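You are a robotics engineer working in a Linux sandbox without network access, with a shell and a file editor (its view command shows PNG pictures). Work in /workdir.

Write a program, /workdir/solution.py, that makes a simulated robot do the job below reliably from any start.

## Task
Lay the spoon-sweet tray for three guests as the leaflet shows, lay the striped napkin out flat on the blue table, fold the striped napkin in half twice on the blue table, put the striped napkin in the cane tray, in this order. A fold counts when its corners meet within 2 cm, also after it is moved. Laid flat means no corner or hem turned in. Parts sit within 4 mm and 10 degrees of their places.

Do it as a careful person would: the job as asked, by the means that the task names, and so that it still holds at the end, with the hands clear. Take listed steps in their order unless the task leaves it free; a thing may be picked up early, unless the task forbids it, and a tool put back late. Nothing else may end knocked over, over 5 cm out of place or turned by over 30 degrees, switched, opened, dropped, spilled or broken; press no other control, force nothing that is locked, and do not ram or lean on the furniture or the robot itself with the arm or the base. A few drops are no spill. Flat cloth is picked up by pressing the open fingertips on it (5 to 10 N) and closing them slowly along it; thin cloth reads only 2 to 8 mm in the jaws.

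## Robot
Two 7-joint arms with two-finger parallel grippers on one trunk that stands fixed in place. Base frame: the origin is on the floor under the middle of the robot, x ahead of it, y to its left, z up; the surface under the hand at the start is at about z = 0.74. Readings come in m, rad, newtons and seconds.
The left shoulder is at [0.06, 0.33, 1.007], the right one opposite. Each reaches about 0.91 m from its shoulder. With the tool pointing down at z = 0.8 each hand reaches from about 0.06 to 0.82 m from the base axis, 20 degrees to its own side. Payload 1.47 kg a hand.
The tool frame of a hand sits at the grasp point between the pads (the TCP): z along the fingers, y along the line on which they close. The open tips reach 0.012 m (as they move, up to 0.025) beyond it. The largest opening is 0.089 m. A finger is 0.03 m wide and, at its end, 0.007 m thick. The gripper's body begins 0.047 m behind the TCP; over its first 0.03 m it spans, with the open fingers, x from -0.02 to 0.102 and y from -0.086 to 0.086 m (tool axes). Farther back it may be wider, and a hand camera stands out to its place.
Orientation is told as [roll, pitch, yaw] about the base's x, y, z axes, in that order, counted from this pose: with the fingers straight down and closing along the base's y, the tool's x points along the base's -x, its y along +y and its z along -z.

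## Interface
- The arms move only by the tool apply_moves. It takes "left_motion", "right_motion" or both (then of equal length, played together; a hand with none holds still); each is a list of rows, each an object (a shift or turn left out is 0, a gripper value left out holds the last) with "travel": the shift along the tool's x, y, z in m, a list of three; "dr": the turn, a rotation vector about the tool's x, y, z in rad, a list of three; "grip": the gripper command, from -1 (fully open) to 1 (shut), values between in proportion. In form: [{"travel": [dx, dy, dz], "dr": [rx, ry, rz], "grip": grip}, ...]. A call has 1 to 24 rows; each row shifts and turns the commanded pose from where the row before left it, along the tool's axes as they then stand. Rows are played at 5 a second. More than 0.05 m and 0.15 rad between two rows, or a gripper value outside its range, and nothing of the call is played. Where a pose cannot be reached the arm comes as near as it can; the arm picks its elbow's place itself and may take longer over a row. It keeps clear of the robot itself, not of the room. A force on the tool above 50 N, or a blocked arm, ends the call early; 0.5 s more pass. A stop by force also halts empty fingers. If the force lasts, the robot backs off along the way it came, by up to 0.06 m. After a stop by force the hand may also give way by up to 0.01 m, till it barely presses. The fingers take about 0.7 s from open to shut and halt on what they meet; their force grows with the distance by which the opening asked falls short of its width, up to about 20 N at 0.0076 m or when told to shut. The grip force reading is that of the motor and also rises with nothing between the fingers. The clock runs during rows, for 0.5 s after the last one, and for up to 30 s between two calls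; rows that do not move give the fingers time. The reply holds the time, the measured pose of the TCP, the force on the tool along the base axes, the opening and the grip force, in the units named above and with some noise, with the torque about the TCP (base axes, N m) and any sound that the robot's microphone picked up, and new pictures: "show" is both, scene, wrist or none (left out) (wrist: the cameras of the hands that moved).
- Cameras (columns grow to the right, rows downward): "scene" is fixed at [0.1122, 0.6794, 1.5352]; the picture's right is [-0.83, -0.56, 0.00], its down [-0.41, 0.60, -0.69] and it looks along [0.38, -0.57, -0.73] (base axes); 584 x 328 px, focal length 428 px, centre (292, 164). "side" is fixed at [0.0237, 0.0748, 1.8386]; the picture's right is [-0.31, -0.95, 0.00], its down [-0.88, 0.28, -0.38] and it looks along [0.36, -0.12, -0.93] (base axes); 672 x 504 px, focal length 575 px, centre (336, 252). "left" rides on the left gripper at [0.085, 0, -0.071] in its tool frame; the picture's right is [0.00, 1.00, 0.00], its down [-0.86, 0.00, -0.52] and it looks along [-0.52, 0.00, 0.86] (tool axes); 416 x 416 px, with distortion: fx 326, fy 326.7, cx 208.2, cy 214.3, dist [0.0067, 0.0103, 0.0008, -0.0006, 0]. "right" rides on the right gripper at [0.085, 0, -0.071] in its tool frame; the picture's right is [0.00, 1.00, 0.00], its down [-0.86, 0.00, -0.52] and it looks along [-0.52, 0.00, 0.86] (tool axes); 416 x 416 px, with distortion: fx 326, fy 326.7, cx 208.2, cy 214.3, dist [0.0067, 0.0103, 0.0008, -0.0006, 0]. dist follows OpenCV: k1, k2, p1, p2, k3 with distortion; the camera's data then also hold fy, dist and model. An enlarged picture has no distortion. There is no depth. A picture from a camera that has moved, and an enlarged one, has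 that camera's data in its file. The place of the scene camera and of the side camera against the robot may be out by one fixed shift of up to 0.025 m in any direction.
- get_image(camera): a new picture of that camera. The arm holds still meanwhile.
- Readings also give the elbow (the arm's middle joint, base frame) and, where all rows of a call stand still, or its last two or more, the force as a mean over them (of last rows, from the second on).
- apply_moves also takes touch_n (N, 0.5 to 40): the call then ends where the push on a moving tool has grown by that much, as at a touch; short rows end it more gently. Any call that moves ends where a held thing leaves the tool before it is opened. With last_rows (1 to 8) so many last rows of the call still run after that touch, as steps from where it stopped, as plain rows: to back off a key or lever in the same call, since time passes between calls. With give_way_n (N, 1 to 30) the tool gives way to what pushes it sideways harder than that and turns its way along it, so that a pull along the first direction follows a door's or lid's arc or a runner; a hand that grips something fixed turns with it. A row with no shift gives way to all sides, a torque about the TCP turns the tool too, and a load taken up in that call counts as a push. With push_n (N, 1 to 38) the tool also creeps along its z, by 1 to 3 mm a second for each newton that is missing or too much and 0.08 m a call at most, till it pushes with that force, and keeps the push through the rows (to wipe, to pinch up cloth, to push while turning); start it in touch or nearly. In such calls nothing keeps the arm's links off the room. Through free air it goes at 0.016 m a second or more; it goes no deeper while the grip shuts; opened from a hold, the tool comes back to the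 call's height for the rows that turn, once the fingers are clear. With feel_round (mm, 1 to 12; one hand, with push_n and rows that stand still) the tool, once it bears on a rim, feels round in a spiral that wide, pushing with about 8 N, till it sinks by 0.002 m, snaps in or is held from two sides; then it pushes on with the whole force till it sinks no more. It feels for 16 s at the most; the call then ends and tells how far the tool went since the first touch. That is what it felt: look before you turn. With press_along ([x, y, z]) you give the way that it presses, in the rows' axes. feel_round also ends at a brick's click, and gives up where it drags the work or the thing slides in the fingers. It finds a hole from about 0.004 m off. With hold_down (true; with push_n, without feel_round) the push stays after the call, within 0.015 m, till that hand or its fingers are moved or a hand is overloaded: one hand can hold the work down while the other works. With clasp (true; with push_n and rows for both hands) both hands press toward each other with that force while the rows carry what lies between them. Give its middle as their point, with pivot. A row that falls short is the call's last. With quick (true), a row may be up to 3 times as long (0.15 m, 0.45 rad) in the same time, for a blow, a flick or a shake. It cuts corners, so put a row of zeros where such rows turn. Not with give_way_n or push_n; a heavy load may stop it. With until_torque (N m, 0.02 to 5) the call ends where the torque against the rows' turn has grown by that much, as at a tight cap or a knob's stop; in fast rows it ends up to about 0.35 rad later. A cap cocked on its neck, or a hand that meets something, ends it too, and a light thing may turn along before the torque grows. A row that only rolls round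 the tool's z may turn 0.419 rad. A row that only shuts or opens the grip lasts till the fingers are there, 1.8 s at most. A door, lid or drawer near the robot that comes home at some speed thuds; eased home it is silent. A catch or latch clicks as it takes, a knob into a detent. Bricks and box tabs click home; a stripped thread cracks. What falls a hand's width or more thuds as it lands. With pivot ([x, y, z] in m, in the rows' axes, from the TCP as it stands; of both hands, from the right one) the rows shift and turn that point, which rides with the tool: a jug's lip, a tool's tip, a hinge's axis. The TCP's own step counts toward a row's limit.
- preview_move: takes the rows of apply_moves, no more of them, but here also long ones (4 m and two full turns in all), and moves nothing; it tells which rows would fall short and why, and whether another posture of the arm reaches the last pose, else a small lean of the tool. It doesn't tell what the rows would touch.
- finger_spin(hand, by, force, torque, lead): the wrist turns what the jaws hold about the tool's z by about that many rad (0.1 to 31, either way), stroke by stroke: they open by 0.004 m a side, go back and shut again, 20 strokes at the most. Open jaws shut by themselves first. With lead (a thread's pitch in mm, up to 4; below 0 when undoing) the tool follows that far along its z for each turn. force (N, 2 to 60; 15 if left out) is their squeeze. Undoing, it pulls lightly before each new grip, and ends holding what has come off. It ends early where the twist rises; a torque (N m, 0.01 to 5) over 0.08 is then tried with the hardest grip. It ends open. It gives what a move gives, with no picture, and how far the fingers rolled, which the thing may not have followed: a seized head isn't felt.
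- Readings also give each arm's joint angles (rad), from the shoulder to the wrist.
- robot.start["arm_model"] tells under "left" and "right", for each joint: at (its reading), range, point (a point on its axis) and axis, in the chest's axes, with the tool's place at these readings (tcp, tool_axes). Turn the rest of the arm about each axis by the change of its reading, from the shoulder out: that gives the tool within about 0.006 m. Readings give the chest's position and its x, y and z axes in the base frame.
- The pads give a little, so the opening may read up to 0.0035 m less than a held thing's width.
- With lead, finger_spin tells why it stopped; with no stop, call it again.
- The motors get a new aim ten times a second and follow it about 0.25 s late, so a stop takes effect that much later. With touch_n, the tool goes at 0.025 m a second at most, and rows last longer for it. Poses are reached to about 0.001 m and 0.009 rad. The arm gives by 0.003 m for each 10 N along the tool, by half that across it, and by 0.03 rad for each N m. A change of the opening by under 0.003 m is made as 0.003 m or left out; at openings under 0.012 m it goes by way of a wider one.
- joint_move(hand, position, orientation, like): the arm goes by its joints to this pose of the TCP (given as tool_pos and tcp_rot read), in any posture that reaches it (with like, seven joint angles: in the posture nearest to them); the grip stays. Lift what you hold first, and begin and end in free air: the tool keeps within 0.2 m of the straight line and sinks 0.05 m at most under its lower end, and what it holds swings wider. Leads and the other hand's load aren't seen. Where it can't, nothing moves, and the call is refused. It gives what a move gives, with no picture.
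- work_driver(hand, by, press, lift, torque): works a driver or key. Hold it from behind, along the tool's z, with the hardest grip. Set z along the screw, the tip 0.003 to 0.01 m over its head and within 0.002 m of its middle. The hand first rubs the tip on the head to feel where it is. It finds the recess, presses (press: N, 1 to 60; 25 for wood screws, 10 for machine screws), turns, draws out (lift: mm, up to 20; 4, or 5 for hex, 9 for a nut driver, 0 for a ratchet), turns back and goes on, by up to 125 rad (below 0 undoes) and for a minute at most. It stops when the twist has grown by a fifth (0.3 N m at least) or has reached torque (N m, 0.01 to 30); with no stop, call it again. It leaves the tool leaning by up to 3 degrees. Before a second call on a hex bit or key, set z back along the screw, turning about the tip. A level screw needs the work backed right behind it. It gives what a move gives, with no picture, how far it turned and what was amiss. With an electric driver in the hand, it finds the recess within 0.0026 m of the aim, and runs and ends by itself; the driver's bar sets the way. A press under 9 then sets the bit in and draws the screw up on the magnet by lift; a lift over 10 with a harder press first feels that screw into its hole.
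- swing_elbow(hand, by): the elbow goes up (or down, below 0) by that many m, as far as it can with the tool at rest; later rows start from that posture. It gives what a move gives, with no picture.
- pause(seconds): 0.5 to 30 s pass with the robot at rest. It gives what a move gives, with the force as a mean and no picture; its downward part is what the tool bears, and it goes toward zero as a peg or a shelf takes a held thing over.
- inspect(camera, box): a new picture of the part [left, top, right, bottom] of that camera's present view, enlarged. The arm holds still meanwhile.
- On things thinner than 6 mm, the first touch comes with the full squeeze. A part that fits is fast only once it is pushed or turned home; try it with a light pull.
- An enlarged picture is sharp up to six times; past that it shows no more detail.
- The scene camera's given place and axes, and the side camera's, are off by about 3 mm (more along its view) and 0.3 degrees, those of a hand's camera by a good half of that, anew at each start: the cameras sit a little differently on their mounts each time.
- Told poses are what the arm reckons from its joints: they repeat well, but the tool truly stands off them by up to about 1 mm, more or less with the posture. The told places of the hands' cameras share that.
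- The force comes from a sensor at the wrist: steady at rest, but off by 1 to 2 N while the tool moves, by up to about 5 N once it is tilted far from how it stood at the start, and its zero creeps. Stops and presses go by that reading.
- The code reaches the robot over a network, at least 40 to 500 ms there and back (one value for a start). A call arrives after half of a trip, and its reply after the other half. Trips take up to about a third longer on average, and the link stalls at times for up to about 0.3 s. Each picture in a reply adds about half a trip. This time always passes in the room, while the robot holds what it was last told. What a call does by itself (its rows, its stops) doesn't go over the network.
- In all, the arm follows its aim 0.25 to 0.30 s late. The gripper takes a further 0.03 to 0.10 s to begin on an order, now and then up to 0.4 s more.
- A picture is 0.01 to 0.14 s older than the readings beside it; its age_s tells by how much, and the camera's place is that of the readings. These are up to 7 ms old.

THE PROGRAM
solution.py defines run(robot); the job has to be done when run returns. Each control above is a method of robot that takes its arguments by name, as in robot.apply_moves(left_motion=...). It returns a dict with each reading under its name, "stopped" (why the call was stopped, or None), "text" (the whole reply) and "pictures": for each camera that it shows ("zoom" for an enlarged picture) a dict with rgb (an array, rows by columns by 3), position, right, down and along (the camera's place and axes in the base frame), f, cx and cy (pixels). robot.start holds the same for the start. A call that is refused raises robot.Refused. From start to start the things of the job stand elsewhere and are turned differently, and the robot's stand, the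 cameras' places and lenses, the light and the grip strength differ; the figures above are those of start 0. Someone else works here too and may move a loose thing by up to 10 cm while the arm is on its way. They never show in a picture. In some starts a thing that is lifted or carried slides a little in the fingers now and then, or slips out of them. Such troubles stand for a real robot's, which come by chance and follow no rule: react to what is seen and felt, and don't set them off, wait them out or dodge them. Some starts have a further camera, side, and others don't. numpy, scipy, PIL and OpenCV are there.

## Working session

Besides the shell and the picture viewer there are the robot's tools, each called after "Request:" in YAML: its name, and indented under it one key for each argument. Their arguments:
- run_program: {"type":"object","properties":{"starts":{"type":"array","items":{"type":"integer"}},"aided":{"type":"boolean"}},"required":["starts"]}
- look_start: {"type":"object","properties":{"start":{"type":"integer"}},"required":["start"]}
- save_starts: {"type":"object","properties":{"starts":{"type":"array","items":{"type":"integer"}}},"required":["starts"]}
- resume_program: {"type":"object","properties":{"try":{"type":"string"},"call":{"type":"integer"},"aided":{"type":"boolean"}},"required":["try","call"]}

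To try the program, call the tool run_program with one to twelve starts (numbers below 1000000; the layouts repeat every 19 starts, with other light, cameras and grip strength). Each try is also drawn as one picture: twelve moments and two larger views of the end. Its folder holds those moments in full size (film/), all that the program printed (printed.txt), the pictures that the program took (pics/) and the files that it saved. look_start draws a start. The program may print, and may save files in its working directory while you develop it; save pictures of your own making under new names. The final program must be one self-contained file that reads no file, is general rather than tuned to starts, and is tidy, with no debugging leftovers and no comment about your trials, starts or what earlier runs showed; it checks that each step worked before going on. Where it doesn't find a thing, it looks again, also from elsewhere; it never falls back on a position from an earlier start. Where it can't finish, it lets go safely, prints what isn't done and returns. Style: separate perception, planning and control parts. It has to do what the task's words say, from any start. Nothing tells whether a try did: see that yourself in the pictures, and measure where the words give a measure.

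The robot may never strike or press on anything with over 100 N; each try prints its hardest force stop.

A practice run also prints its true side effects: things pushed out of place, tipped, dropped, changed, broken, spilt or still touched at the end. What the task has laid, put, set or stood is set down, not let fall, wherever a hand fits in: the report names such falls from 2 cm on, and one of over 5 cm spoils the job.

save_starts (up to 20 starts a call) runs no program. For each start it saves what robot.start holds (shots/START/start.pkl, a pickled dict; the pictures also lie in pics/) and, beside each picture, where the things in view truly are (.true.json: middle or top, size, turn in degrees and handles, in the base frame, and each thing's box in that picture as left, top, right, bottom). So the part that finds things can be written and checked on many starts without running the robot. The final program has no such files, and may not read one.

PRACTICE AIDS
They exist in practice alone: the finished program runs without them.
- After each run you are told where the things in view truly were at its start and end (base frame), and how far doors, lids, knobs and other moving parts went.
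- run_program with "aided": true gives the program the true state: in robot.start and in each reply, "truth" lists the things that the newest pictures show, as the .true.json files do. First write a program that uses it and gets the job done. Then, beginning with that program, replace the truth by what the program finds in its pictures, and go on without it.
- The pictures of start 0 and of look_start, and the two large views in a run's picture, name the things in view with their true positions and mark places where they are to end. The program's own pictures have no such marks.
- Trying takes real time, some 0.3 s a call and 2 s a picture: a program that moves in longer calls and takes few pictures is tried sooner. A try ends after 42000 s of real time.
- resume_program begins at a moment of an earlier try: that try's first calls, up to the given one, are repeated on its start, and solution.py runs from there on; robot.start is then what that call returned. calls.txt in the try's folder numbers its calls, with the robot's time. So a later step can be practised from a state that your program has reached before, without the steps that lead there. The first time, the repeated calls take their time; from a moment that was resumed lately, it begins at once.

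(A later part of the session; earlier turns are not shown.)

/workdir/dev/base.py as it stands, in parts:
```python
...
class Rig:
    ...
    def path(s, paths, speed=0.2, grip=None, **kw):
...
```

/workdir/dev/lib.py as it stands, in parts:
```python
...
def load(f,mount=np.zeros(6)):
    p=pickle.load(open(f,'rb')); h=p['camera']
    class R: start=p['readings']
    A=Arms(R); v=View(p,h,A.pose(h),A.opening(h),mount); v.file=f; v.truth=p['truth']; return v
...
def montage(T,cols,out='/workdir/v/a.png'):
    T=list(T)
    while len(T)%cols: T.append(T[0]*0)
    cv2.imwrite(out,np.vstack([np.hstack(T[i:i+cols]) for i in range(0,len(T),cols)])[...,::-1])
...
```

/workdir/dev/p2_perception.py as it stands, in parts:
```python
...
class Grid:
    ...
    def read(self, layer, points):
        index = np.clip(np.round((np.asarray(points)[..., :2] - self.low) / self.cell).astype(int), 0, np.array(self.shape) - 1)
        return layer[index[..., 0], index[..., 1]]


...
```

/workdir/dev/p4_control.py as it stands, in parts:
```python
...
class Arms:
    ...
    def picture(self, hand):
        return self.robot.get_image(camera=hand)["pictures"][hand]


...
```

Request:
run_program:
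  starts: [130,131,135,137,139,140,136,141,142,143,144,148]
  aided: true

```text
start 130: the program ran to its end; ended at 478 s after 328 calls; force stops 0; side effects: none; picture: runs/015_start130/film.png
truly, at the start (base frame, m): serving tray middle [0.589, 0.185, 0.761], turned -93.0 degrees; guest glass middle [0.452, 0.305, 0.778], turned 138.0 degrees; sweet dish middle [0.389, 0.423, 0.756], turned 8.0 degrees; sweet fork middle [0.329, 0.05, 0.8], turned -51.0 degrees; guest glass middle [0.692, 0.42, 0.778], turned 90.0 degrees; sweet dish middle [0.332, 0.333, 0.756], turned -60.0 degrees; sweet fork middle [0.344, 0.031, 0.8], turned -51.0 degrees; guest glass middle [0.484, 0.424, 0.778], turned -129.0 degrees; sweet dish middle [0.37, 0.182, 0.756], turned -125.0 degrees; sweet fork middle [0.364, 0.016, 0.8], turned -51.0 degrees; fig sweet jar middle [0.46, 0.071, 0.774], turned 23.0 degrees; striped napkin middle [0.529, -0.149, 0.756], its own corners [[0.44, -0.086, 0.741], [0.468, -0.131, 0.741], [0.629, -0.192, 0.741], [0.577, -0.061, 0.741]], 31% lying open; blue table top [0.655, 0.05, 0.74], turned 90.0 degrees; cane tray top [0.509, -0.385, 0.745], turned 120.0 degrees; fork block middle [0.346, 0.033, 0.757], turned -51.0 degrees; cane tray middle [0.509, -0.385, 0.751], turned -60.0 degrees
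truly, at the end (base frame, m): serving tray middle [0.589, 0.185, 0.761], turned -93.0 degrees; guest glass middle [0.625, 0.16, 0.786], turned 96.0 degrees; sweet dish middle [0.562, 0.294, 0.764], turned -60.0 degrees; sweet fork middle [0.548, 0.064, 0.808], turned -93.0 degrees; guest glass middle [0.626, 0.225, 0.786], turned 16.0 degrees; sweet dish middle [0.559, 0.228, 0.764], turned -113.0 degrees; sweet fork middle [0.551, 0.089, 0.808], turned -93.0 degrees; guest glass middle [0.63, 0.289, 0.786], turned 158.0 degrees; sweet dish middle [0.556, 0.163, 0.764], turned -153.0 degrees; sweet fork middle [0.549, 0.113, 0.808], turned -93.0 degrees; fig sweet jar middle [0.62, 0.084, 0.782], turned 35.0 degrees; striped napkin middle [0.529, -0.149, 0.756], its own corners [[0.44, -0.086, 0.741], [0.468, -0.131, 0.741], [0.629, -0.192, 0.741], [0.577, -0.061, 0.741]], 31% lying open; blue table top [0.655, 0.05, 0.74], turned 90.0 degrees; cane tray top [0.509, -0.385, 0.745], turned 120.0 degrees

start 131: the program ran to its end; ended at 418 s after 242 calls; force stops 0; side effects: none; picture: runs/015_start131/film.png
truly, at the start (base frame, m): serving tray middle [0.507, 0.156, 0.761], turned -95.0 degrees; guest glass middle [0.638, 0.519, 0.778], turned -131.0 degrees; sweet dish middle [0.284, 0.322, 0.756], turned -142.0 degrees; sweet fork middle [0.256, 0.06, 0.8], turned -107.0 degrees; guest glass middle [0.552, 0.442, 0.778], turned 3.0 degrees; sweet dish middle [0.427, 0.437, 0.756], turned -121.0 degrees; sweet fork middle [0.249, 0.037, 0.8], turned -107.0 degrees; guest glass middle [0.383, 0.543, 0.778], turned 5.0 degrees; sweet dish middle [0.269, 0.227, 0.756], turned 175.0 degrees; sweet fork middle [0.247, 0.013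, 0.8], turned -107.0 degrees; fig sweet jar middle [0.368, 0.13, 0.774], turned 1.0 degrees; striped napkin middle [0.403, -0.171, 0.755], its own corners [[0.322, -0.084, 0.741], [0.347, -0.138, 0.741], [0.49, -0.233, 0.741], [0.5, -0.122, 0.741]], 31% lying open; blue table top [0.555, 0.0, 0.74], turned 90.0 degrees; cane tray top [0.396, -0.445, 0.745], turned 76.0 degrees; fork block middle [0.251, 0.036, 0.757], turned -107.0 degrees; leaflet middle [0.745, 0.095, 0.873], turned -90.0 degrees
truly, at the end (base frame, m): serving tray middle [0.507, 0.156, 0.761], turned -95.0 degrees; guest glass middle [0.545, 0.193, 0.786], turned 144.0 degrees; sweet dish middle [0.478, 0.199, 0.764], turned -167.0 degrees; sweet fork middle [0.46, 0.037, 0.808], turned -95.0 degrees; guest glass middle [0.54, 0.128, 0.786], turned -61.0 degrees; sweet dish middle [0.482, 0.264, 0.764], turned 169.0 degrees; sweet fork middle [0.462, 0.061, 0.808], turned -95.0 degrees; guest glass middle [0.551, 0.258, 0.786], turned -95.0 degrees; sweet dish middle [0.472, 0.134, 0.764], turned 150.0 degrees; sweet fork middle [0.463, 0.085, 0.808], turned -95.0 degrees; fig sweet jar middle [0.535, 0.053, 0.782], turned 6.0 degrees; striped napkin middle [0.403, -0.171, 0.755], its own corners [[0.322, -0.084, 0.741], [0.347, -0.138, 0.741], [0.49, -0.233, 0.741], [0.5, -0.122, 0.741]], 31% lying open; blue table top [0.555, 0.0, 0.74], turned 90.0 degrees; cane tray top [0.396, -0.445, 0.745], turned 76.0 degrees; cane tray middle [0.396, -0.445, 0.751], turned -104.0 degrees

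start 135: the program ran to its end; ended at 427 s after 280 calls; force stops 0; side effects: none; picture: runs/015_start135/film.png
truly, at the start (base frame, m): serving tray middle [0.552, 0.145, 0.761], turned -79.0 degrees; guest glass middle [0.343, 0.307, 0.778], turned -174.0 degrees; sweet dish middle [0.424, 0.538, 0.756], turned 131.0 degrees; sweet fork middle [0.377, 0.152, 0.8], turned -87.0 degrees; guest glass middle [0.507, 0.425, 0.778], turned -89.0 degrees; sweet dish middle [0.394, -0.043, 0.756], turned 73.0 degrees; sweet fork middle [0.378, 0.128, 0.8], turned -87.0 degrees; guest glass middle [0.56, 0.351, 0.778], turned -61.0 degrees; sweet dish middle [0.36, 0.407, 0.756], turned 65.0 degrees; sweet fork middle [0.385, 0.105, 0.8], turned -87.0 degrees; fig sweet jar middle [0.669, 0.389, 0.774], turned -111.0 degrees; striped napkin middle [0.59, -0.135, 0.754], its own corners [[0.525, -0.038, 0.741], [0.532, -0.092, 0.741], [0.675, -0.209, 0.741], [0.687, -0.086, 0.742]], 31% lying open; blue table top [0.655, 0.05, 0.74], turned 90.0 degrees; cane tray top [0.504, -0.424, 0.745], turned 107.0 degrees; fork block middle [0.381, 0.129, 0.757], turned -87.0 degrees; leaflet middle [0.832, 0.27, 0.873], turned -86.0 degrees
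truly, at the end (base frame, m): serving tray middle [0.552, 0.145, 0.761], turned -79.0 degrees; guest glass middle [0.581, 0.192, 0.786], turned 142.0 degrees; sweet dish middle [0.5, 0.244, 0.764], turned 63.0 degrees; sweet fork middle [0.539, 0.017, 0.808], turned -79.0 degrees; guest glass middle [0.568, 0.256, 0.786], turned -148.0 degrees; sweet dish middle [0.524, 0.116, 0.764], turned 84.0 degrees; sweet fork middle [0.532, 0.04, 0.808], turned -79.0 degrees; guest glass middle [0.592, 0.128, 0.786], turned -100.0 degrees; sweet dish middle [0.511, 0.18, 0.764], turned 10.0 degrees; sweet fork middle [0.532, 0.066, 0.808], turned -79.0 degrees; fig sweet jar middle [0.605, 0.055, 0.782], turned -141.0 degrees; striped napkin middle [0.59, -0.135, 0.754], its own corners [[0.525, -0.038, 0.741], [0.532, -0.092, 0.741], [0.675, -0.209, 0.741], [0.687, -0.086, 0.742]], 31% lying open; blue table top [0.655, 0.05, 0.74], turned 90.0 degrees; cane tray top [0.504, -0.424, 0.745], turned 107.0 degrees

start 137: the program ran to its end; ended at 1149 s after 886 calls; force stops 0; side effects: none; picture: runs/015_start137/film.png
truly, at the start (base frame, m): serving tray middle [0.659, 0.161, 0.761], turned -85.0 degrees; guest glass middle [0.589, 0.51, 0.778], turned -46.0 degrees; sweet dish middle [0.456, 0.215, 0.756], turned 45.0 degrees; sweet fork middle [0.368, 0.094, 0.8], turned -90.0 degrees; guest glass middle [0.738, 0.478, 0.778], turned 169.0 degrees; sweet dish middle [0.434, -0.114, 0.756], turned -166.0 degrees; sweet fork middle [0.368, 0.07, 0.8], turned -90.0 degrees; guest glass middle [0.579, 0.387, 0.778], turned 10.0 degrees; sweet dish middle [0.524, 0.105, 0.756], turned -177.0 degrees; sweet fork middle [0.374, 0.046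, 0.8], turned -90.0 degrees; fig sweet jar middle [0.443, 0.466, 0.774], turned 85.0 degrees; striped napkin middle [0.571, -0.184, 0.756], its own corners [[0.468, -0.134, 0.742], [0.498, -0.182, 0.741], [0.658, -0.188, 0.741], [0.639, -0.1, 0.741]], 30% lying open; blue table top [0.705, 0.0, 0.74], turned 90.0 degrees; cane tray top [0.579, -0.453, 0.745], turned 126.0 degrees; fork block middle [0.371, 0.07, 0.757], turned -90.0 degrees; leaflet middle [0.879, 0.136, 0.873], turned -88.0 degrees
truly, at the end (base frame, m): serving tray middle [0.657, 0.161, 0.761], turned -85.0 degrees; guest glass middle [0.589, 0.51, 0.778], turned -46.0 degrees; sweet dish middle [0.456, 0.215, 0.756], turned 45.0 degrees; sweet fork middle [0.368, 0.094, 0.8], turned -90.0 degrees; guest glass middle [0.738, 0.478, 0.778], turned 169.0 degrees; sweet dish middle [0.434, -0.114, 0.756], turned -166.0 degrees; sweet fork middle [0.368, 0.07, 0.8], turned -90.0 degrees; guest glass middle [0.579, 0.387, 0.778], turned 10.0 degrees; sweet dish middle [0.524, 0.105, 0.756], turned -177.0 degrees; sweet fork middle [0.374, 0.046, 0.8], turned -90.0 degrees; fig sweet jar middle [0.706, 0.062, 0.787], turned 61.0 degrees; striped napkin middle [0.571, -0.184, 0.756], its own corners [[0.468, -0.134, 0.742], [0.498, -0.182, 0.741], [0.658, -0.188, 0.741], [0.639, -0.1, 0.741]], 30% lying open; blue table top [0.705, 0.0, 0.74], turned 90.0 degrees; cane tray top [0.579, -0.453, 0.745], turned 126.0 degrees
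Not done: a jar is not in its pocket: it is not to be seen

start 139: the program ran to its end; ended at 502 s after 367 calls; force stops 0; side effects: none; picture: runs/015_start139/film.png
truly, at the start (base frame, m): serving tray middle [0.587, 0.133, 0.761], turned 97.0 degrees; guest glass middle [0.51, 0.386, 0.778], turned 24.0 degrees; sweet dish middle [0.587, 0.474, 0.756], turned -128.0 degrees; sweet fork middle [0.392, 0.166, 0.8], turned -74.0 degrees; guest glass middle [0.688, 0.409, 0.778], turned 110.0 degrees; sweet dish middle [0.481, 0.522, 0.756], turned 177.0 degrees; sweet fork middle [0.398, 0.143, 0.8], turned -74.0 degrees; guest glass middle [0.674, 0.534, 0.778], turned 107.0 degrees; sweet dish middle [0.405, 0.371, 0.756], turned 119.0 degrees; sweet fork middle [0.41, 0.121, 0.8], turned -74.0 degrees; fig sweet jar middle [0.358, -0.063, 0.774], turned -71.0 degrees; striped napkin middle [0.524, -0.186, 0.754], its own corners [[0.444, -0.099, 0.741], [0.47, -0.148, 0.741], [0.616, -0.259, 0.741], [0.63, -0.158, 0.741]], 31% lying open; blue table top [0.705, 0.0, 0.74], turned 90.0 degrees; cane tray top [0.61, -0.466, 0.745], turned 111.0 degrees; fork block middle [0.401, 0.143, 0.757], turned -74.0 degrees; cane tray middle [0.61, -0.466, 0.751], turned -69.0 degrees
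truly, at the end (base frame, m): serving tray middle [0.523, 0.162, 0.761], turned 98.0 degrees; guest glass middle [0.484, 0.183, 0.786], turned -19.0 degrees; sweet dish middle [0.562, 0.128, 0.764], turned 175.0 degrees; sweet fork middle [0.542, 0.288, 0.808], turned -82.0 degrees; guest glass middle [0.492, 0.118, 0.786], turned 54.0 degrees; sweet dish middle [0.571, 0.064, 0.764], turned 113.0 degrees; sweet fork middle [0.545, 0.265, 0.808], turned -83.0 degrees; guest glass middle [0.5, 0.054, 0.786], turned 34.0 degrees; sweet dish middle [0.553, 0.193, 0.764], turned 72.0 degrees; sweet fork middle [0.547, 0.242, 0.808], turned -82.0 degrees; fig sweet jar middle [0.474, 0.257, 0.782], turned -28.0 degrees; striped napkin middle [0.524, -0.186, 0.754], its own corners [[0.444, -0.099, 0.741], [0.47, -0.148, 0.741], [0.616, -0.259, 0.741], [0.63, -0.158, 0.741]], 31% lying open; blue table top [0.705, 0.0, 0.74], turned 90.0 degrees; cane tray top [0.61, -0.466, 0.745], turned 111.0 degrees

start 140: the program ran to its end; ended at 560 s after 365 calls; force stops 0; side effects: none; picture: runs/015_start140/film.png
truly, at the start (base frame, m): serving tray middle [0.59, 0.126, 0.761], turned -176.0 degrees; guest glass middle [0.709, 0.383, 0.778], turned 109.0 degrees; sweet dish middle [0.377, 0.187, 0.756], turned -134.0 degrees; sweet fork middle [0.383, 0.074, 0.8], turned -92.0 degrees; guest glass middle [0.629, 0.423, 0.778], turned 74.0 degrees; sweet dish middle [0.421, 0.289, 0.756], turned -155.0 degrees; sweet fork middle [0.382, 0.05, 0.8], turned -92.0 degrees; guest glass middle [0.513, 0.368, 0.778], turned 163.0 degrees; sweet dish middle [0.415, 0.507, 0.756], turned -98.0 degrees; sweet fork middle [0.387, 0.026, 0.8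], turned -92.0 degrees; fig sweet jar middle [0.395, -0.078, 0.774], turned 94.0 degrees; striped napkin middle [0.574, -0.196, 0.755], its own corners [[0.484, -0.122, 0.743], [0.498, -0.165, 0.741], [0.663, -0.242, 0.741], [0.672, -0.146, 0.741]], 31% lying open; blue table top [0.705, 0.0, 0.74], turned 90.0 degrees; cane tray top [0.516, -0.434, 0.745], turned 68.0 degrees; cane tray middle [0.516, -0.434, 0.751], turned -112.0 degrees; fork block middle [0.385, 0.05, 0.757], turned -92.0 degrees
truly, at the end (base frame, m): serving tray middle [0.59, 0.126, 0.761], turned -176.0 degrees; guest glass middle [0.632, 0.094, 0.786], turned 87.0 degrees; sweet dish middle [0.562, 0.159, 0.764], turned -144.0 degrees; sweet fork middle [0.464, 0.153, 0.808], turned 4.0 degrees; guest glass middle [0.698, 0.099, 0.786], turned 44.0 degrees; sweet dish middle [0.628, 0.163, 0.764], turned 175.0 degrees; sweet fork middle [0.491, 0.155, 0.808], turned 3.0 degrees; guest glass middle [0.569, 0.09, 0.786], turned 131.0 degrees; sweet dish middle [0.693, 0.167, 0.764], turned -158.0 degrees; sweet fork middle [0.512, 0.157, 0.808], turned 4.0 degrees; fig sweet jar middle [0.493, 0.083, 0.782], turned 113.0 degrees; striped napkin middle [0.574, -0.196, 0.755], its own corners [[0.484, -0.122, 0.743], [0.498, -0.165, 0.741], [0.663, -0.242, 0.741], [0.672, -0.146, 0.741]], 31% lying open; blue table top [0.705, 0.0, 0.74], turned 90.0 degrees; cane tray top [0.516, -0.434, 0.745], turned 68.0 degrees

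start 136: the program ran to its end; ended at 724 s after 328 calls; force stops 0; side effects: none; picture: runs/015_start136/film.png
truly, at the start (base frame, m): serving tray middle [0.547, 0.307, 0.761], turned 179.0 degrees; guest glass middle [0.61, 0.615, 0.778], turned 96.0 degrees; sweet dish middle [0.35, 0.436, 0.756], turned -75.0 degrees; sweet fork middle [0.354, 0.165, 0.8], turned -87.0 degrees; guest glass middle [0.472, 0.483, 0.778], turned -132.0 degrees; sweet dish middle [0.442, 0.066, 0.756], turned 164.0 degrees; sweet fork middle [0.355, 0.141, 0.8], turned -87.0 degrees; guest glass middle [0.466, 0.592, 0.778], turned 16.0 degrees; sweet dish middle [0.344, 0.267, 0.756], turned 86.0 degrees; sweet fork middle [0.362, 0.117, 0.8], turned -87.0 degrees; fig sweet jar middle [0.541, 0.13, 0.774], turned 20.0 degrees; striped napkin middle [0.555, -0.143, 0.757], its own corners [[0.453, -0.093, 0.741], [0.492, -0.126, 0.74], [0.652, -0.169, 0.741], [0.611, -0.056, 0.744]], 31% lying open; blue table top [0.655, 0.05, 0.74], turned 90.0 degrees; cane tray top [0.518, -0.403, 0.745], turned 58.0 degrees; fork block middle [0.358, 0.141, 0.757], turned -87.0 degrees; cane tray middle [0.518, -0.403, 0.751], turned -122.0 degrees
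truly, at the end (base frame, m): serving tray middle [0.547, 0.307, 0.761], turned 179.0 degrees; guest glass middle [0.61, 0.615, 0.778], turned 96.0 degrees; sweet dish middle [0.35, 0.436, 0.756], turned -75.0 degrees; sweet fork middle [0.354, 0.165, 0.8], turned -87.0 degrees; guest glass middle [0.472, 0.483, 0.778], turned -132.0 degrees; sweet dish middle [0.442, 0.066, 0.756], turned 164.0 degrees; sweet fork middle [0.355, 0.141, 0.8], turned -87.0 degrees; guest glass middle [0.466, 0.592, 0.778], turned 16.0 degrees; sweet dish middle [0.344, 0.267, 0.756], turned 86.0 degrees; sweet fork middle [0.362, 0.117, 0.8], turned -87.0 degrees; fig sweet jar middle [0.508, 0.062, 0.764], turned -27.0 degrees; striped napkin middle [0.555, -0.143, 0.757], its own corners [[0.453, -0.093, 0.741], [0.492, -0.126, 0.74], [0.652, -0.169, 0.741], [0.611, -0.056, 0.744]], 31% lying open; blue table top [0.655, 0.05, 0.74], turned 90.0 degrees; cane tray top [0.518, -0.403, 0.745], turned 58.0 degrees
Not done: a jar is not in its pocket: it is not to be seen

start 141: the program ran to its end; ended at 747 s after 346 calls; force stops 0; side effects: none; picture: runs/015_start141/film.png
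truly, at the start (base frame, m): serving tray middle [0.651, 0.208, 0.761], turned 82.0 degrees; guest glass middle [0.498, 0.275, 0.778], turned -64.0 degrees; sweet dish middle [0.382, 0.398, 0.756], turned -40.0 degrees; sweet fork middle [0.391, 0.26, 0.8], turned -105.0 degrees; guest glass middle [0.53, 0.426, 0.778], turned 120.0 degrees; sweet dish middle [0.522, 0.55, 0.756], turned -107.0 degrees; sweet fork middle [0.385, 0.236, 0.8], turned -105.0 degrees; guest glass middle [0.624, 0.441, 0.778], turned -11.0 degrees; sweet dish middle [0.485, 0.098, 0.756], turned -71.0 degrees; sweet fork middle [0.384, 0.212, 0.8], turned -105.0 degrees; fig sweet jar middle [0.729, 0.46, 0.774], turned -23.0 degrees; striped napkin middle [0.569, -0.094, 0.754], its own corners [[0.496, 0.003, 0.741], [0.505, -0.051, 0.741], [0.653, -0.157, 0.741], [0.675, -0.054, 0.741]], 32% lying open; blue table top [0.705, 0.1, 0.74], turned 90.0 degrees; cane tray top [0.46, -0.329, 0.745], turned 80.0 degrees; fork block middle [0.388, 0.236, 0.757], turned -105.0 degrees; cane tray middle [0.46, -0.329, 0.751], turned -100.0 degrees
truly, at the end (base frame, m): serving tray middle [0.651, 0.208, 0.761], turned 82.0 degrees; guest glass middle [0.618, 0.239, 0.786], turned -111.0 degrees; sweet dish middle [0.382, 0.398, 0.756], turned -40.0 degrees; sweet fork middle [0.391, 0.26, 0.8], turned -105.0 degrees; guest glass middle [0.542, 0.369, 0.761], turned -173.0 degrees; sweet dish middle [0.522, 0.55, 0.756], turned -107.0 degrees; sweet fork middle [0.385, 0.236, 0.8], turned -105.0 degrees; guest glass middle [0.609, 0.173, 0.786], turned -88.0 degrees; sweet dish middle [0.485, 0.098, 0.756], turned -71.0 degrees; sweet fork middle [0.384, 0.212, 0.8], turned -105.0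 degrees; fig sweet jar middle [0.628, 0.313, 0.782], turned -35.0 degrees; striped napkin middle [0.569, -0.094, 0.754], its own corners [[0.496, 0.003, 0.741], [0.505, -0.051, 0.741], [0.653, -0.157, 0.741], [0.675, -0.054, 0.741]], 32% lying open; blue table top [0.705, 0.1, 0.74], turned 90.0 degrees; cane tray top [0.46, -0.329, 0.745], turned 80.0 degrees
Not done: a glass is not in its pocket: it is not where it was

start 142: the program ran to its end; ended at 1849 s after 1417 calls; force stops 0; side effects: none; picture: runs/015_start142/film.png
truly, at the start (base frame, m): serving tray middle [0.475, 0.11, 0.761], turned 83.0 degrees; guest glass middle [0.462, 0.503, 0.778], turned -168.0 degrees; sweet dish middle [0.505, 0.406, 0.756], turned -30.0 degrees; sweet fork middle [0.335, 0.031, 0.8], turned -97.0 degrees; guest glass middle [0.293, 0.155, 0.778], turned 68.0 degrees; sweet dish middle [0.29, 0.471, 0.756], turned 27.0 degrees; sweet fork middle [0.333, 0.007, 0.8], turned -97.0 degrees; guest glass middle [0.613, 0.295, 0.778], turned -95.0 degrees; sweet dish middle [0.257, 0.045, 0.756], turned -92.0 degrees; sweet fork middle [0.335, -0.017, 0.8], turned -97.0 degrees; fig sweet jar middle [0.345, 0.361, 0.774], turned -122.0 degrees; striped napkin middle [0.466, -0.163, 0.755], its own corners [[0.364, -0.108, 0.741], [0.402, -0.151, 0.741], [0.569, -0.194, 0.741], [0.53, -0.083, 0.741]], 31% lying open; blue table top [0.555, 0.0, 0.74], turned 90.0 degrees; cane tray top [0.454, -0.473, 0.745], turned 126.0 degrees; fork block middle [0.335, 0.007, 0.757], turned -97.0 degrees; leaflet middle [0.767, 0.157, 0.873], turned -94.0 degrees
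truly, at the end (base frame, m): serving tray middle [0.476, 0.11, 0.761], turned 83.0 degrees; guest glass middle [0.427, 0.009, 0.786], turned 106.0 degrees; sweet dish middle [0.504, 0.065, 0.764], turned -97.0 degrees; sweet fork middle [0.337, 0.034, 0.8], turned -97.0 degrees; guest glass middle [0.443, 0.138, 0.786], turned 51.0 degrees; sweet dish middle [0.498, 0.0, 0.764], turned -70.0 degrees; sweet fork middle [0.519, 0.202, 0.808], turned -96.0 degrees; guest glass middle [0.434, 0.073, 0.786], turned -157.0 degrees; sweet dish middle [0.512, 0.131, 0.764], turned -74.0 degrees; sweet fork middle [0.519, 0.181, 0.808], turned -97.0 degrees; fig sweet jar middle [0.451, 0.212, 0.782], turned -134.0 degrees; striped napkin middle [0.466, -0.163, 0.755], its own corners [[0.364, -0.108, 0.741], [0.402, -0.151, 0.741], [0.569, -0.194, 0.741], [0.53, -0.083, 0.741]], 31% lying open; blue table top [0.555, 0.0, 0.74], turned 90.0 degrees; cane tray top [0.454, -0.473, 0.745], turned 126.0 degrees; fork block middle [0.334, 0.008, 0.757], turned -95.0 degrees; cane tray middle [0.454, -0.473, 0.751], turned -54.0 degrees
Not done: a fork is not in the rack: it does not go in

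start 143: the program ran to its end; ended at 527 s after 286 calls; force stops 0; side effects: none; picture: runs/015_start143/film.png
truly, at the start (base frame, m): serving tray middle [0.49, 0.172, 0.761], turned 93.0 degrees; guest glass middle [0.345, 0.267, 0.778], turned -20.0 degrees; sweet dish middle [0.254, 0.487, 0.756], turned -87.0 degrees; sweet fork middle [0.326, 0.159, 0.8], turned -77.0 degrees; guest glass middle [0.367, 0.458, 0.778], turned -129.0 degrees; sweet dish middle [0.245, 0.258, 0.756], turned 72.0 degrees; sweet fork middle [0.332, 0.136, 0.8], turned -77.0 degrees; guest glass middle [0.669, 0.419, 0.778], turned 86.0 degrees; sweet dish middle [0.242, -0.049, 0.756], turned 64.0 degrees; sweet fork middle [0.342, 0.114, 0.8], turned -77.0 degrees; fig sweet jar middle [0.339, -0.063, 0.774], turned 80.0 degrees; striped napkin middle [0.462, -0.177, 0.755], its own corners [[0.355, -0.131, 0.741], [0.386, -0.174, 0.741], [0.557, -0.199, 0.741], [0.511, -0.081, 0.741]], 32% lying open; blue table top [0.555, 0.0, 0.74], turned 90.0 degrees; cane tray top [0.312, -0.421, 0.745], turned 85.0 degrees; fork block middle [0.334, 0.137, 0.757], turned -77.0 degrees; leaflet middle [0.756, 0.089, 0.873], turned -87.0 degrees
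truly, at the end (base frame, m): serving tray middle [0.49, 0.172, 0.761], turned 93.0 degrees; guest glass middle [0.453, 0.195, 0.786], turned -46.0 degrees; sweet dish middle [0.531, 0.067, 0.764], turned -175.0 degrees; sweet fork middle [0.52, 0.296, 0.808], turned -86.0 degrees; guest glass middle [0.461, 0.064, 0.786], turned 156.0 degrees; sweet dish middle [0.524, 0.199, 0.764], turned 144.0 degrees; sweet fork middle [0.521, 0.273, 0.808], turned -86.0 degrees; guest glass middle [0.457, 0.13, 0.786], turned 18.0 degrees; sweet dish middle [0.527, 0.133, 0.764], turned 82.0 degrees; sweet fork middle [0.518, 0.249, 0.808], turned -87.0 degrees; fig sweet jar middle [0.451, 0.269, 0.782], turned 128.0 degrees; striped napkin middle [0.462, -0.177, 0.755], its own corners [[0.355, -0.131, 0.741], [0.386, -0.174, 0.741], [0.557, -0.199, 0.741], [0.511, -0.081, 0.741]], 32% lying open; blue table top [0.555, 0.0, 0.74], turned 90.0 degrees; cane tray top [0.312, -0.421, 0.745], turned 85.0 degrees; cane tray middle [0.312, -0.421, 0.751], turned -95.0 degrees

start 144: the program ran to its end; ended at 434 s after 266 calls; force stops 0; side effects: none; picture: runs/015_start144/film.png
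truly, at the start (base frame, m): serving tray middle [0.482, 0.072, 0.761], turned 94.0 degrees; guest glass middle [0.336, 0.218, 0.778], turned 171.0 degrees; sweet dish middle [0.223, 0.32, 0.756], turned 101.0 degrees; sweet fork middle [0.287, -0.017, 0.8], turned -121.0 degrees; guest glass middle [0.441, 0.291, 0.778], turned -178.0 degrees; sweet dish middle [0.2, 0.152, 0.756], turned 153.0 degrees; sweet fork middle [0.275, -0.037, 0.8], turned -121.0 degrees; guest glass middle [0.612, 0.31, 0.778], turned 138.0 degrees; sweet dish middle [0.249, -0.154, 0.756], turned 73.0 degrees; sweet fork middle [0.267, -0.061, 0.8], turned -121.0 degrees; fig sweet jar middle [0.335, 0.07, 0.774], turned -103.0 degrees; striped napkin middle [0.431, -0.24, 0.755], its own corners [[0.339, -0.176, 0.741], [0.362, -0.22, 0.741], [0.525, -0.277, 0.741], [0.466, -0.127, 0.741]], 35% lying open; blue table top [0.555, -0.1, 0.74], turned 90.0 degrees; cane tray top [0.342, -0.549, 0.745], turned 101.0 degrees; fork block middle [0.277, -0.039, 0.757], turned -121.0 degrees; leaflet middle [0.734, 0.01, 0.873], turned -100.0 degrees
truly, at the end (base frame, m): serving tray middle [0.482, 0.072, 0.761], turned 94.0 degrees; guest glass middle [0.445, 0.096, 0.786], turned 149.0 degrees; sweet dish middle [0.524, -0.03, 0.764], turned 80.0 degrees; sweet fork middle [0.511, 0.197, 0.808], turned -86.0 degrees; guest glass middle [0.449, 0.031, 0.786], turned 129.0 degrees; sweet dish middle [0.516, 0.1, 0.764], turned 130.0 degrees; sweet fork middle [0.513, 0.174, 0.808], turned -86.0 degrees; guest glass middle [0.453, -0.034, 0.786], turned 81.0 degrees; sweet dish middle [0.521, 0.035, 0.764], turned 97.0 degrees; sweet fork middle [0.514, 0.151, 0.808], turned -86.0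 degrees; fig sweet jar middle [0.441, 0.171, 0.782], turned -79.0 degrees; striped napkin middle [0.431, -0.24, 0.755], its own corners [[0.339, -0.176, 0.741], [0.362, -0.22, 0.741], [0.525, -0.277, 0.741], [0.466, -0.127, 0.741]], 35% lying open; blue table top [0.555, -0.1, 0.74], turned 90.0 degrees; cane tray top [0.342, -0.549, 0.745], turned 101.0 degrees; cane tray middle [0.342, -0.549, 0.751], turned -79.0 degrees

start 148: the program ran to its end; ended at 667 s after 459 calls; force stops 0; side effects: none; picture: runs/015_start148/film.png
truly, at the start (base frame, m): serving tray middle [0.658, 0.056, 0.761], turned -92.0 degrees; guest glass middle [0.807, 0.348, 0.778], turned -80.0 degrees; sweet dish middle [0.539, 0.336, 0.756], turned 100.0 degrees; sweet fork middle [0.41, 0.04, 0.8], turned -93.0 degrees; guest glass middle [0.536, 0.435, 0.778], turned 32.0 degrees; sweet dish middle [0.484, 0.045, 0.756], turned 100.0 degrees; sweet fork middle [0.408, 0.016, 0.8], turned -93.0 degrees; guest glass middle [0.484, 0.209, 0.778], turned -150.0 degrees; sweet dish middle [0.387, 0.223, 0.756], turned 50.0 degrees; sweet fork middle [0.413, -0.008, 0.8], turned -93.0 degrees; fig sweet jar middle [0.619, 0.304, 0.774], turned 93.0 degrees; striped napkin middle [0.548, -0.224, 0.755], its own corners [[0.434, -0.187, 0.741], [0.478, -0.226, 0.741], [0.643, -0.228, 0.741], [0.606, -0.13, 0.741]], 31% lying open; blue table top [0.705, -0.05, 0.74], turned 90.0 degrees; cane tray top [0.561, -0.462, 0.745], turned 94.0 degrees; fork block middle [0.411, 0.016, 0.757], turned -93.0 degrees; cane tray middle [0.561, -0.462, 0.751], turned -86.0 degrees
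truly, at the end (base frame, m): serving tray middle [0.658, 0.056, 0.761], turned -92.0 degrees; guest glass middle [0.695, 0.094, 0.786], turned -148.0 degrees; sweet dish middle [0.626, 0.096, 0.764], turned 48.0 degrees; sweet fork middle [0.623, -0.066, 0.834], turned -93.0 degrees; guest glass middle [0.697, 0.159, 0.786], turned -85.0 degrees; sweet dish middle [0.624, 0.031, 0.764], turned 78.0 degrees; sweet fork middle [0.622, -0.042, 0.808], turned -92.0 degrees; guest glass middle [0.692, 0.029, 0.786], turned 120.0 degrees; sweet dish middle [0.629, 0.162, 0.764], turned 18.0 degrees; sweet fork middle [0.62, -0.017, 0.808], turned -93.0 degrees; fig sweet jar middle [0.69, -0.046, 0.782], turned 66.0 degrees; striped napkin middle [0.548, -0.224, 0.755], its own corners [[0.434, -0.187, 0.741], [0.478, -0.226, 0.741], [0.643, -0.228, 0.741], [0.606, -0.13, 0.741]], 31% lying open; blue table top [0.705, -0.05, 0.74], turned 90.0 degrees; cane tray top [0.561, -0.462, 0.745], turned 94.0 degrees
```

```bash
cd /workdir; cat > dev/sum.sh <<'E'
for d in "$@"; do echo "== $d"; grep -h "DOWN\|SETBACK" $d/log.txt | sed 's/\[[^]]*\]//' | awk '/^DOWN/{printf "%s%.1f ", ($3==0?" "substr($2,1,1)":":""), $4*1000; next} {sub("SETBACK ",""); printf "[%s] ", $0}' | cut -c1-700; echo; done
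E
bash dev/sum.sh runs/015_start*
```

```text
== runs/015_start130
 j:7.7  g:7.2  g:16.0 15.9 15.5 15.8 8.1  g:15.3 15.0 15.0 15.1 7.4  d:7.9  d:7.2  d:7.6  f:41.5 41.4 41.4 41.6 15.4  f:41.5 15.7  f:41.0 15.5 

== runs/015_start131
 j:8.4  g:8.2  g:7.7  g:7.9  d:8.0  d:8.4  d:8.0  f:41.7 15.9  f:15.8  f:15.9 

== runs/015_start135
 j:8.2  g:7.9  g:16.0 8.4  g:7.9  d:16.0 15.9 7.7  d:8.0  d:7.8  f:15.9  f:16.1  f:42.3 42.0 42.1 42.2 16.1 

== runs/015_start136
[it slipped from the fingers] [it is not to be seen] [it is not to be seen] [it is not to be seen] [it is not to be seen] [it is not to be seen] 

== runs/015_start137
 j:22.5 22.6 22.5 22.5 22.4 22.4 22.2 22.3 22.2 22.3 22.2 22.2 22.0 22.1 22.1 26.8 26.6 26.5 26.8 26.6 26.8 26.7 26.6 [it does not go in]  j:26.8 26.9 27.0 26.7 26.8 26.6 26.8 27.0 26.7 26.9 26.6 26.8 26.7 26.6 26.8 26.6 26.4 26.6 26.5 26.9 26.7 26.3 26.7 [it does not go in]  j:27.9 28.0 28.3 27.8 27.8 27.8 28.2 28.0 28.0 28.0 27.9 27.8 27.8 27.7 27.7 27.7 27.7 27.8 27.7 27.8 27.8 27.7 27.6 [it does not go in]  j:28.2 28.3 28.5 34.2 38.3 43.3 44.6 50.6 50.6 50.4 50.2 [it slipped from the fingers] [it is not to be seen] [it is not to be seen] 

== runs/015_start139
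 j:7.7  g:8.1  g:7.7  g:15.6 15.8 15.5 16.3 8.2  d:8.0  d:8.0  d:8.0  f:42.0 42.0 41.9 41.8 16.0  f:42.0 41.9 42.0 42.0 15.8  f:41.9 41.9 42.0 41.8 15.9 

== runs/015_start140
 j:8.5  g:8.3  g:11.3 3.8  g:8.4  d:8.2  d:8.0  d:8.0  f:16.0  f:16.0  f:42.1 42.2 42.1 42.1 42.2 41.9 42.1 42.0 42.0 42.1 41.9 42.2 41.8 41.8 41.8 42.0 42.0 15.7 

== runs/015_start141
 j:8.1  g:7.8  g:7.9 [it slipped from the fingers] [it is not to be seen] [it is not to be seen] [it is not to be seen] [it is not to be seen] [it is not where it was] 

== runs/015_start142
[the jaws missed it] [it is not where it was]  j:8.3  g:8.0  g:8.2  g:16.1 16.4 16.0 8.4  d:8.3  d:7.9  d:8.4  f:14.8  f:41.9 41.9 42.0 15.9  f:40.9 40.9 40.5 40.6 40.6 40.8 40.7 40.6 40.6 42.0 40.6 40.5 40.6 40.3 40.4 40.4 40.5 40.3 40.3 40.2 40.2 40.3 40.2 [it does not go in]  f:42.0 42.1 42.0 42.0 41.9 41.9 41.9 41.8 41.8 41.6 41.9 41.5 41.7 41.5 41.5 41.0 40.7 41.0 41.1 40.8 40.5 39.1 38.9 [it does not go in]  f:41.8 41.8 41.7 41.7 41.6 41.6 41.8 41.6 41.6 40.4 40.3 40.4 40.4 40.3 40.3 40.5 40.5 40.2 40.2 40.3 40.6 40.1 40.2 [it does not go in]  f:42.0 42.1 42.2 41.7 41.6 41.8 41.5 41.7 41.8 41.5 41.4 41.5 41.3 41.3 41.5 41.4 41.4 41.2 41.3 41.1 41.2 41.1 40.9 [it does not go in]  f:42.1

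== runs/015_start143
 j:19.8 14.9  g:7.8  g:8.0  g:14.8 15.1 14.9 14.9 8.0  d:16.0 8.2  d:7.6  d:7.9  f:15.0  f:16.0  f:16.0 

== runs/015_start144
 j:8.1  g:7.6  g:7.9  g:8.2  d:8.0  d:7.9  d:8.5  f:15.9  f:15.8  f:41.9 41.8 16.0 

== runs/015_start148
[the jaws missed it]  j:8.0  g:15.2 15.4 15.1 15.0 15.7 14.6 15.7 15.3 14.9 8.1  g:7.8  g:15.7 15.7 7.8  d:8.1  d:8.1  d:7.8  f:16.1  f:16.3  f:42.1 42.1 42.0 42.1 42.0 42.0 42.0 41.8 42.0 42.0 41.9 41.8 42.0 42.0 41.9 47.3 41.9 
```

```bash
cd /workdir; for s in 136 141; do grep -B9 -m1 "survey<check_hold" runs/015_start$s/log.txt | cut -c1-210; echo; done; sed -n '/PLAN jar/,$p' runs/015_start137/log.txt | sed -n '18,44p' | cut -c1-170
```

```text
  #37 t90/224 travel<hover_over<pick L P(0.5422 0.1294 h0.1514 y2.79 l0.00,-0.00) F[0.0,0.6,-0.1] w0.0648 g0
  #38 pic left look<hover_over<pick
   refresh jar [0.5427 0.1301] [ 0.0008 -0.0005] 0.0 0.5312
  #39 t92/227 pick<seat_part<persist L P(0.5430 0.1311 h0.0968 y2.79 l0.00,-0.00) F[0.4,0.7,0.2] w0.0648 g0
  #40 t92/228 settle<pick<seat_part L P(0.5425 0.1296 h0.0971 y2.79 l0.00,-0.01) F[0.5,0.2,0.2] w0.0648 g0
  #41 t95/231 pick<seat_part<persist L P(0.5417 0.1300 h0.0553 y2.80 l0.00,0.01) F[0.1,0.6,0.0] w0.0648 g0
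  #42 t96/232 settle<pick<seat_part L P(0.5427 0.1302 h0.0541 y2.80 l0.00,0.01) F[-0.1,0.6,0.3] w0.0648 g0
  #43 t98/235 set_opening<pick<seat_part L P(0.5427 0.1306 h0.0545 y2.80 l0.00,0.01) F[0.1,0.8,-0.1] w0.0480 g25
  #44 t100/239 put<seat_part<persist L P(0.5434 0.1301 h0.0992 y2.80 l-0.00,0.00) F[0.2,0.1,-1.8] w0.0432 g18
  #45 t102/243 survey<check_hold<put L P(0.5429 0.1308 h0.3604 y2.80 l-0.00,0.00) F[-0.1,0.3,-1.5] w0.0432 g17 R P(0.2532 -0.6207 h0.3602 y2.21 l0.01,-0.00) F[0.0,-0.3,0.1] w0.0888 g0

   refresh glass [0.5287 0.4269] [-0.      0.0002] 0.0 0.8281
   refresh dish [0.3817 0.3994] [ 0.0002 -0.0012] 0.0 0.9375
  #96 t195/384 pick<seat_part<persist L P(0.5293 0.4276 h0.1043 y3.31 l-0.00,0.00) F[0.1,-0.2,0.4] w0.0636 g0
  #97 t197/387 pick<seat_part<persist L P(0.5278 0.4266 h0.0691 y3.32 l-0.00,0.00) F[0.2,-0.1,0.0] w0.0636 g0
  #98 t198/388 settle<pick<seat_part L P(0.5295 0.4264 h0.0706 y3.32 l-0.00,0.00) F[0.0,0.1,-0.1] w0.0636 g0
  #99 t199/389 settle<pick<seat_part L P(0.5287 0.4273 h0.0703 y3.32 l-0.00,0.00) F[0.0,0.1,0.0] w0.0636 g0
  #100 t202/394 set_opening<pick<seat_part L P(0.5287 0.4270 h0.0705 y3.32 l0.00,-0.00) F[0.2,0.0,0.0] w0.0456 g22
  #101 t203/397 put<seat_part<persist L P(0.5287 0.4274 h0.1154 y3.32 l0.00,-0.00) F[0.2,0.0,-1.4] w0.0456 g0
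  #102 t204/398 travel<aim<put L P(0.5284 0.4275 h0.1227 y3.32 l0.00,-0.00) F[0.2,0.1,-0.3] w0.0388 g0 stopped in row 1 (left hand): the held thing left the tool; the commanded p
  #103 t207/402 survey<check_hold<aim L P(0.5282 0.4273 h0.3601 y3.32 l0.00,-0.00) F[-0.1,0.3,0.1] w0.0388 g0 R P(0.2502 -0.6196 h0.3598 y2.20 l0.00,0.00) F[-0.4,-0.2,-0.2] w0.0888 g0

  #37 t82/213 travel<hover_over<pick L P(0.4417 0.4660 h0.1508 y3.50 l0.00,0.00) F[0.3,0.1,-0.5] w0.0646 g0
  #38 pic left look<hover_over<pick
   refresh jar [0.4441 0.4668] [0.0013 0.0005] 0.0 0.6562
  #39 t84/215 pick<seat_part<persist L P(0.4437 0.4678 h0.0966 y3.49 l-0.01,-0.01) F[0.5,0.1,-0.1] w0.0646 g0
  #40 t84/217 settle<pick<seat_part L P(0.4443 0.4661 h0.0963 y3.49 l-0.00,-0.00) F[0.8,-0.2,-0.3] w0.0646 g0
  #41 t87/219 pick<seat_part<persist L P(0.4447 0.4664 h0.0549 y3.49 l0.00,0.00) F[0.3,-0.2,-0.6] w0.0646 g0
  #42 t88/219 settle<pick<seat_part L P(0.4436 0.4674 h0.0552 y3.49 l0.00,0.00) F[0.3,-0.4,-0.4] w0.0646 g0
  #43 t88/220 settle<pick<seat_part L P(0.4446 0.4665 h0.0551 y3.49 l0.00,0.00) F[0.2,-0.1,-0.3] w0.0646 g0
  #44 t89/221 settle<pick<seat_part L P(0.4446 0.4667 h0.0551 y3.49 l0.00,0.00) F[0.3,-0.2,-0.2] w0.0646 g0
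  #45 t90/222 settle<pick<seat_part L P(0.4437 0.4675 h0.0551 y3.49 l0.00,0.00) F[0.2,-0.3,-0.4] w0.0646 g0
  #46 t92/226 set_opening<pick<seat_part L P(0.4438 0.4671 h0.0553 y3.49 l0.00,0.00) F[0.3,-0.7,-0.4] w0.0480 g25
  #47 t93/228 put<seat_part<persist L P(0.4425 0.4673 h0.0998 y3.49 l0.00,0.00) F[0.4,0.1,-2.0] w0.0480 g25
  #48 t97/235 travel<aim<put L P(0.7248 0.0784 h0.1311 y2.72 l-0.00,-0.00) F[0.7,0.1,-2.0] w0.0480 g25
  #49 pic left look<aim<put
   align [0.7038 5.7859] 0.55
  #50 t99/240 travel<aim<put L P(0.7225 0.0792 h0.1664 y2.71 l0.00,-0.00) F[0.6,-0.1,-2.2] w0.0480 g24 left hand out of reach, approa..s the arm can: row 3 (row 3: the ar
  #51 t100/242 travel<aim<put L P(0.7223 0.0791 h0.1703 y2.71 l0.01,-0.00) F[0.5,-0.1,-2.2] w0.0480 g25 left hand out of reach, approa..s the arm can: row 1 (row 1: the a
  #52 pic left look<aim<put
   refresh serving tray [0.664  0.1626] [ 0.0042 -0.0016] -0.0687 0.2931
  #53 t102/248 travel<aim<put L P(0.7229 0.0789 h0.1311 y2.72 l-0.00,0.00) F[0.6,-0.5,-2.2] w0.0480 g24
  #54 pic left look<aim<put
   align [0.5247 1.1553] 0.381
  #55 t104/253 travel<aim<put L P(0.7207 0.0794 h0.1774 y2.72 l0.00,-0.00) F[0.6,0.0,-2.0] w0.0480 g25 left hand out of reach, approa..s the arm can: row 3 (row 3: the ar
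  #56 t105/254 travel<aim<put L P(0.7197 0.0800 h0.1835 y2.72 l0.01,-0.00) F[0.6,-0.1,-2.0] w0.0480 g25 left hand out of reach, approa..s the arm can: row 1 (row 1: the a
  #57 pic left look<aim<put
   refresh serving tray [0.6655 0.1594] [ 0.0056 -0.0048] -0.0249 0.2803
  #58 t107/260 travel<aim<put L P(0.7229 0.0787 h0.1316 y2.71 l0.00,-0.00) F[0.4,-0.1,-2.5] w0.0480 g25
```

```bash
cd /workdir; cat > /tmp/a.py <<'E'
import sys; sys.path.insert(0,'dev')
from lib import *
import re
T=[]
def pics(s,pat): return [int(m) for m in re.findall(r'#(\d+) pic \w+ '+pat,open(f'runs/015_start{s}/log.txt').read())]
def add(s,n): 
    v=load(f'runs/015_start{s}/c{n:03d}.pkl'); im=v.picture['rgb'].copy(); cv2.putText(im,f'{s} {n}',(4,14),0,0.5,(255,255,0),1); T.append(cv2.resize(im,(350,350),interpolation=cv2.INTER_AREA))
add(136,pics(136,'look<survey<check')[1]); add(141,pics(141,'look<survey<check')[3])
A=pics(137,'look<aim'); add(137,A[0]); add(137,A[4])
add(137,A[10]); A=pics(142,'look<aim'); n=[a for a in A if a>300]; add(142,n[0]); add(142,n[-1]); add(148,pics(148,'look<stand_fork')[-1])
montage(T,4)
E
OMP_NUM_THREADS=1 python3 /tmp/a.py
```

```text
(no output)
```

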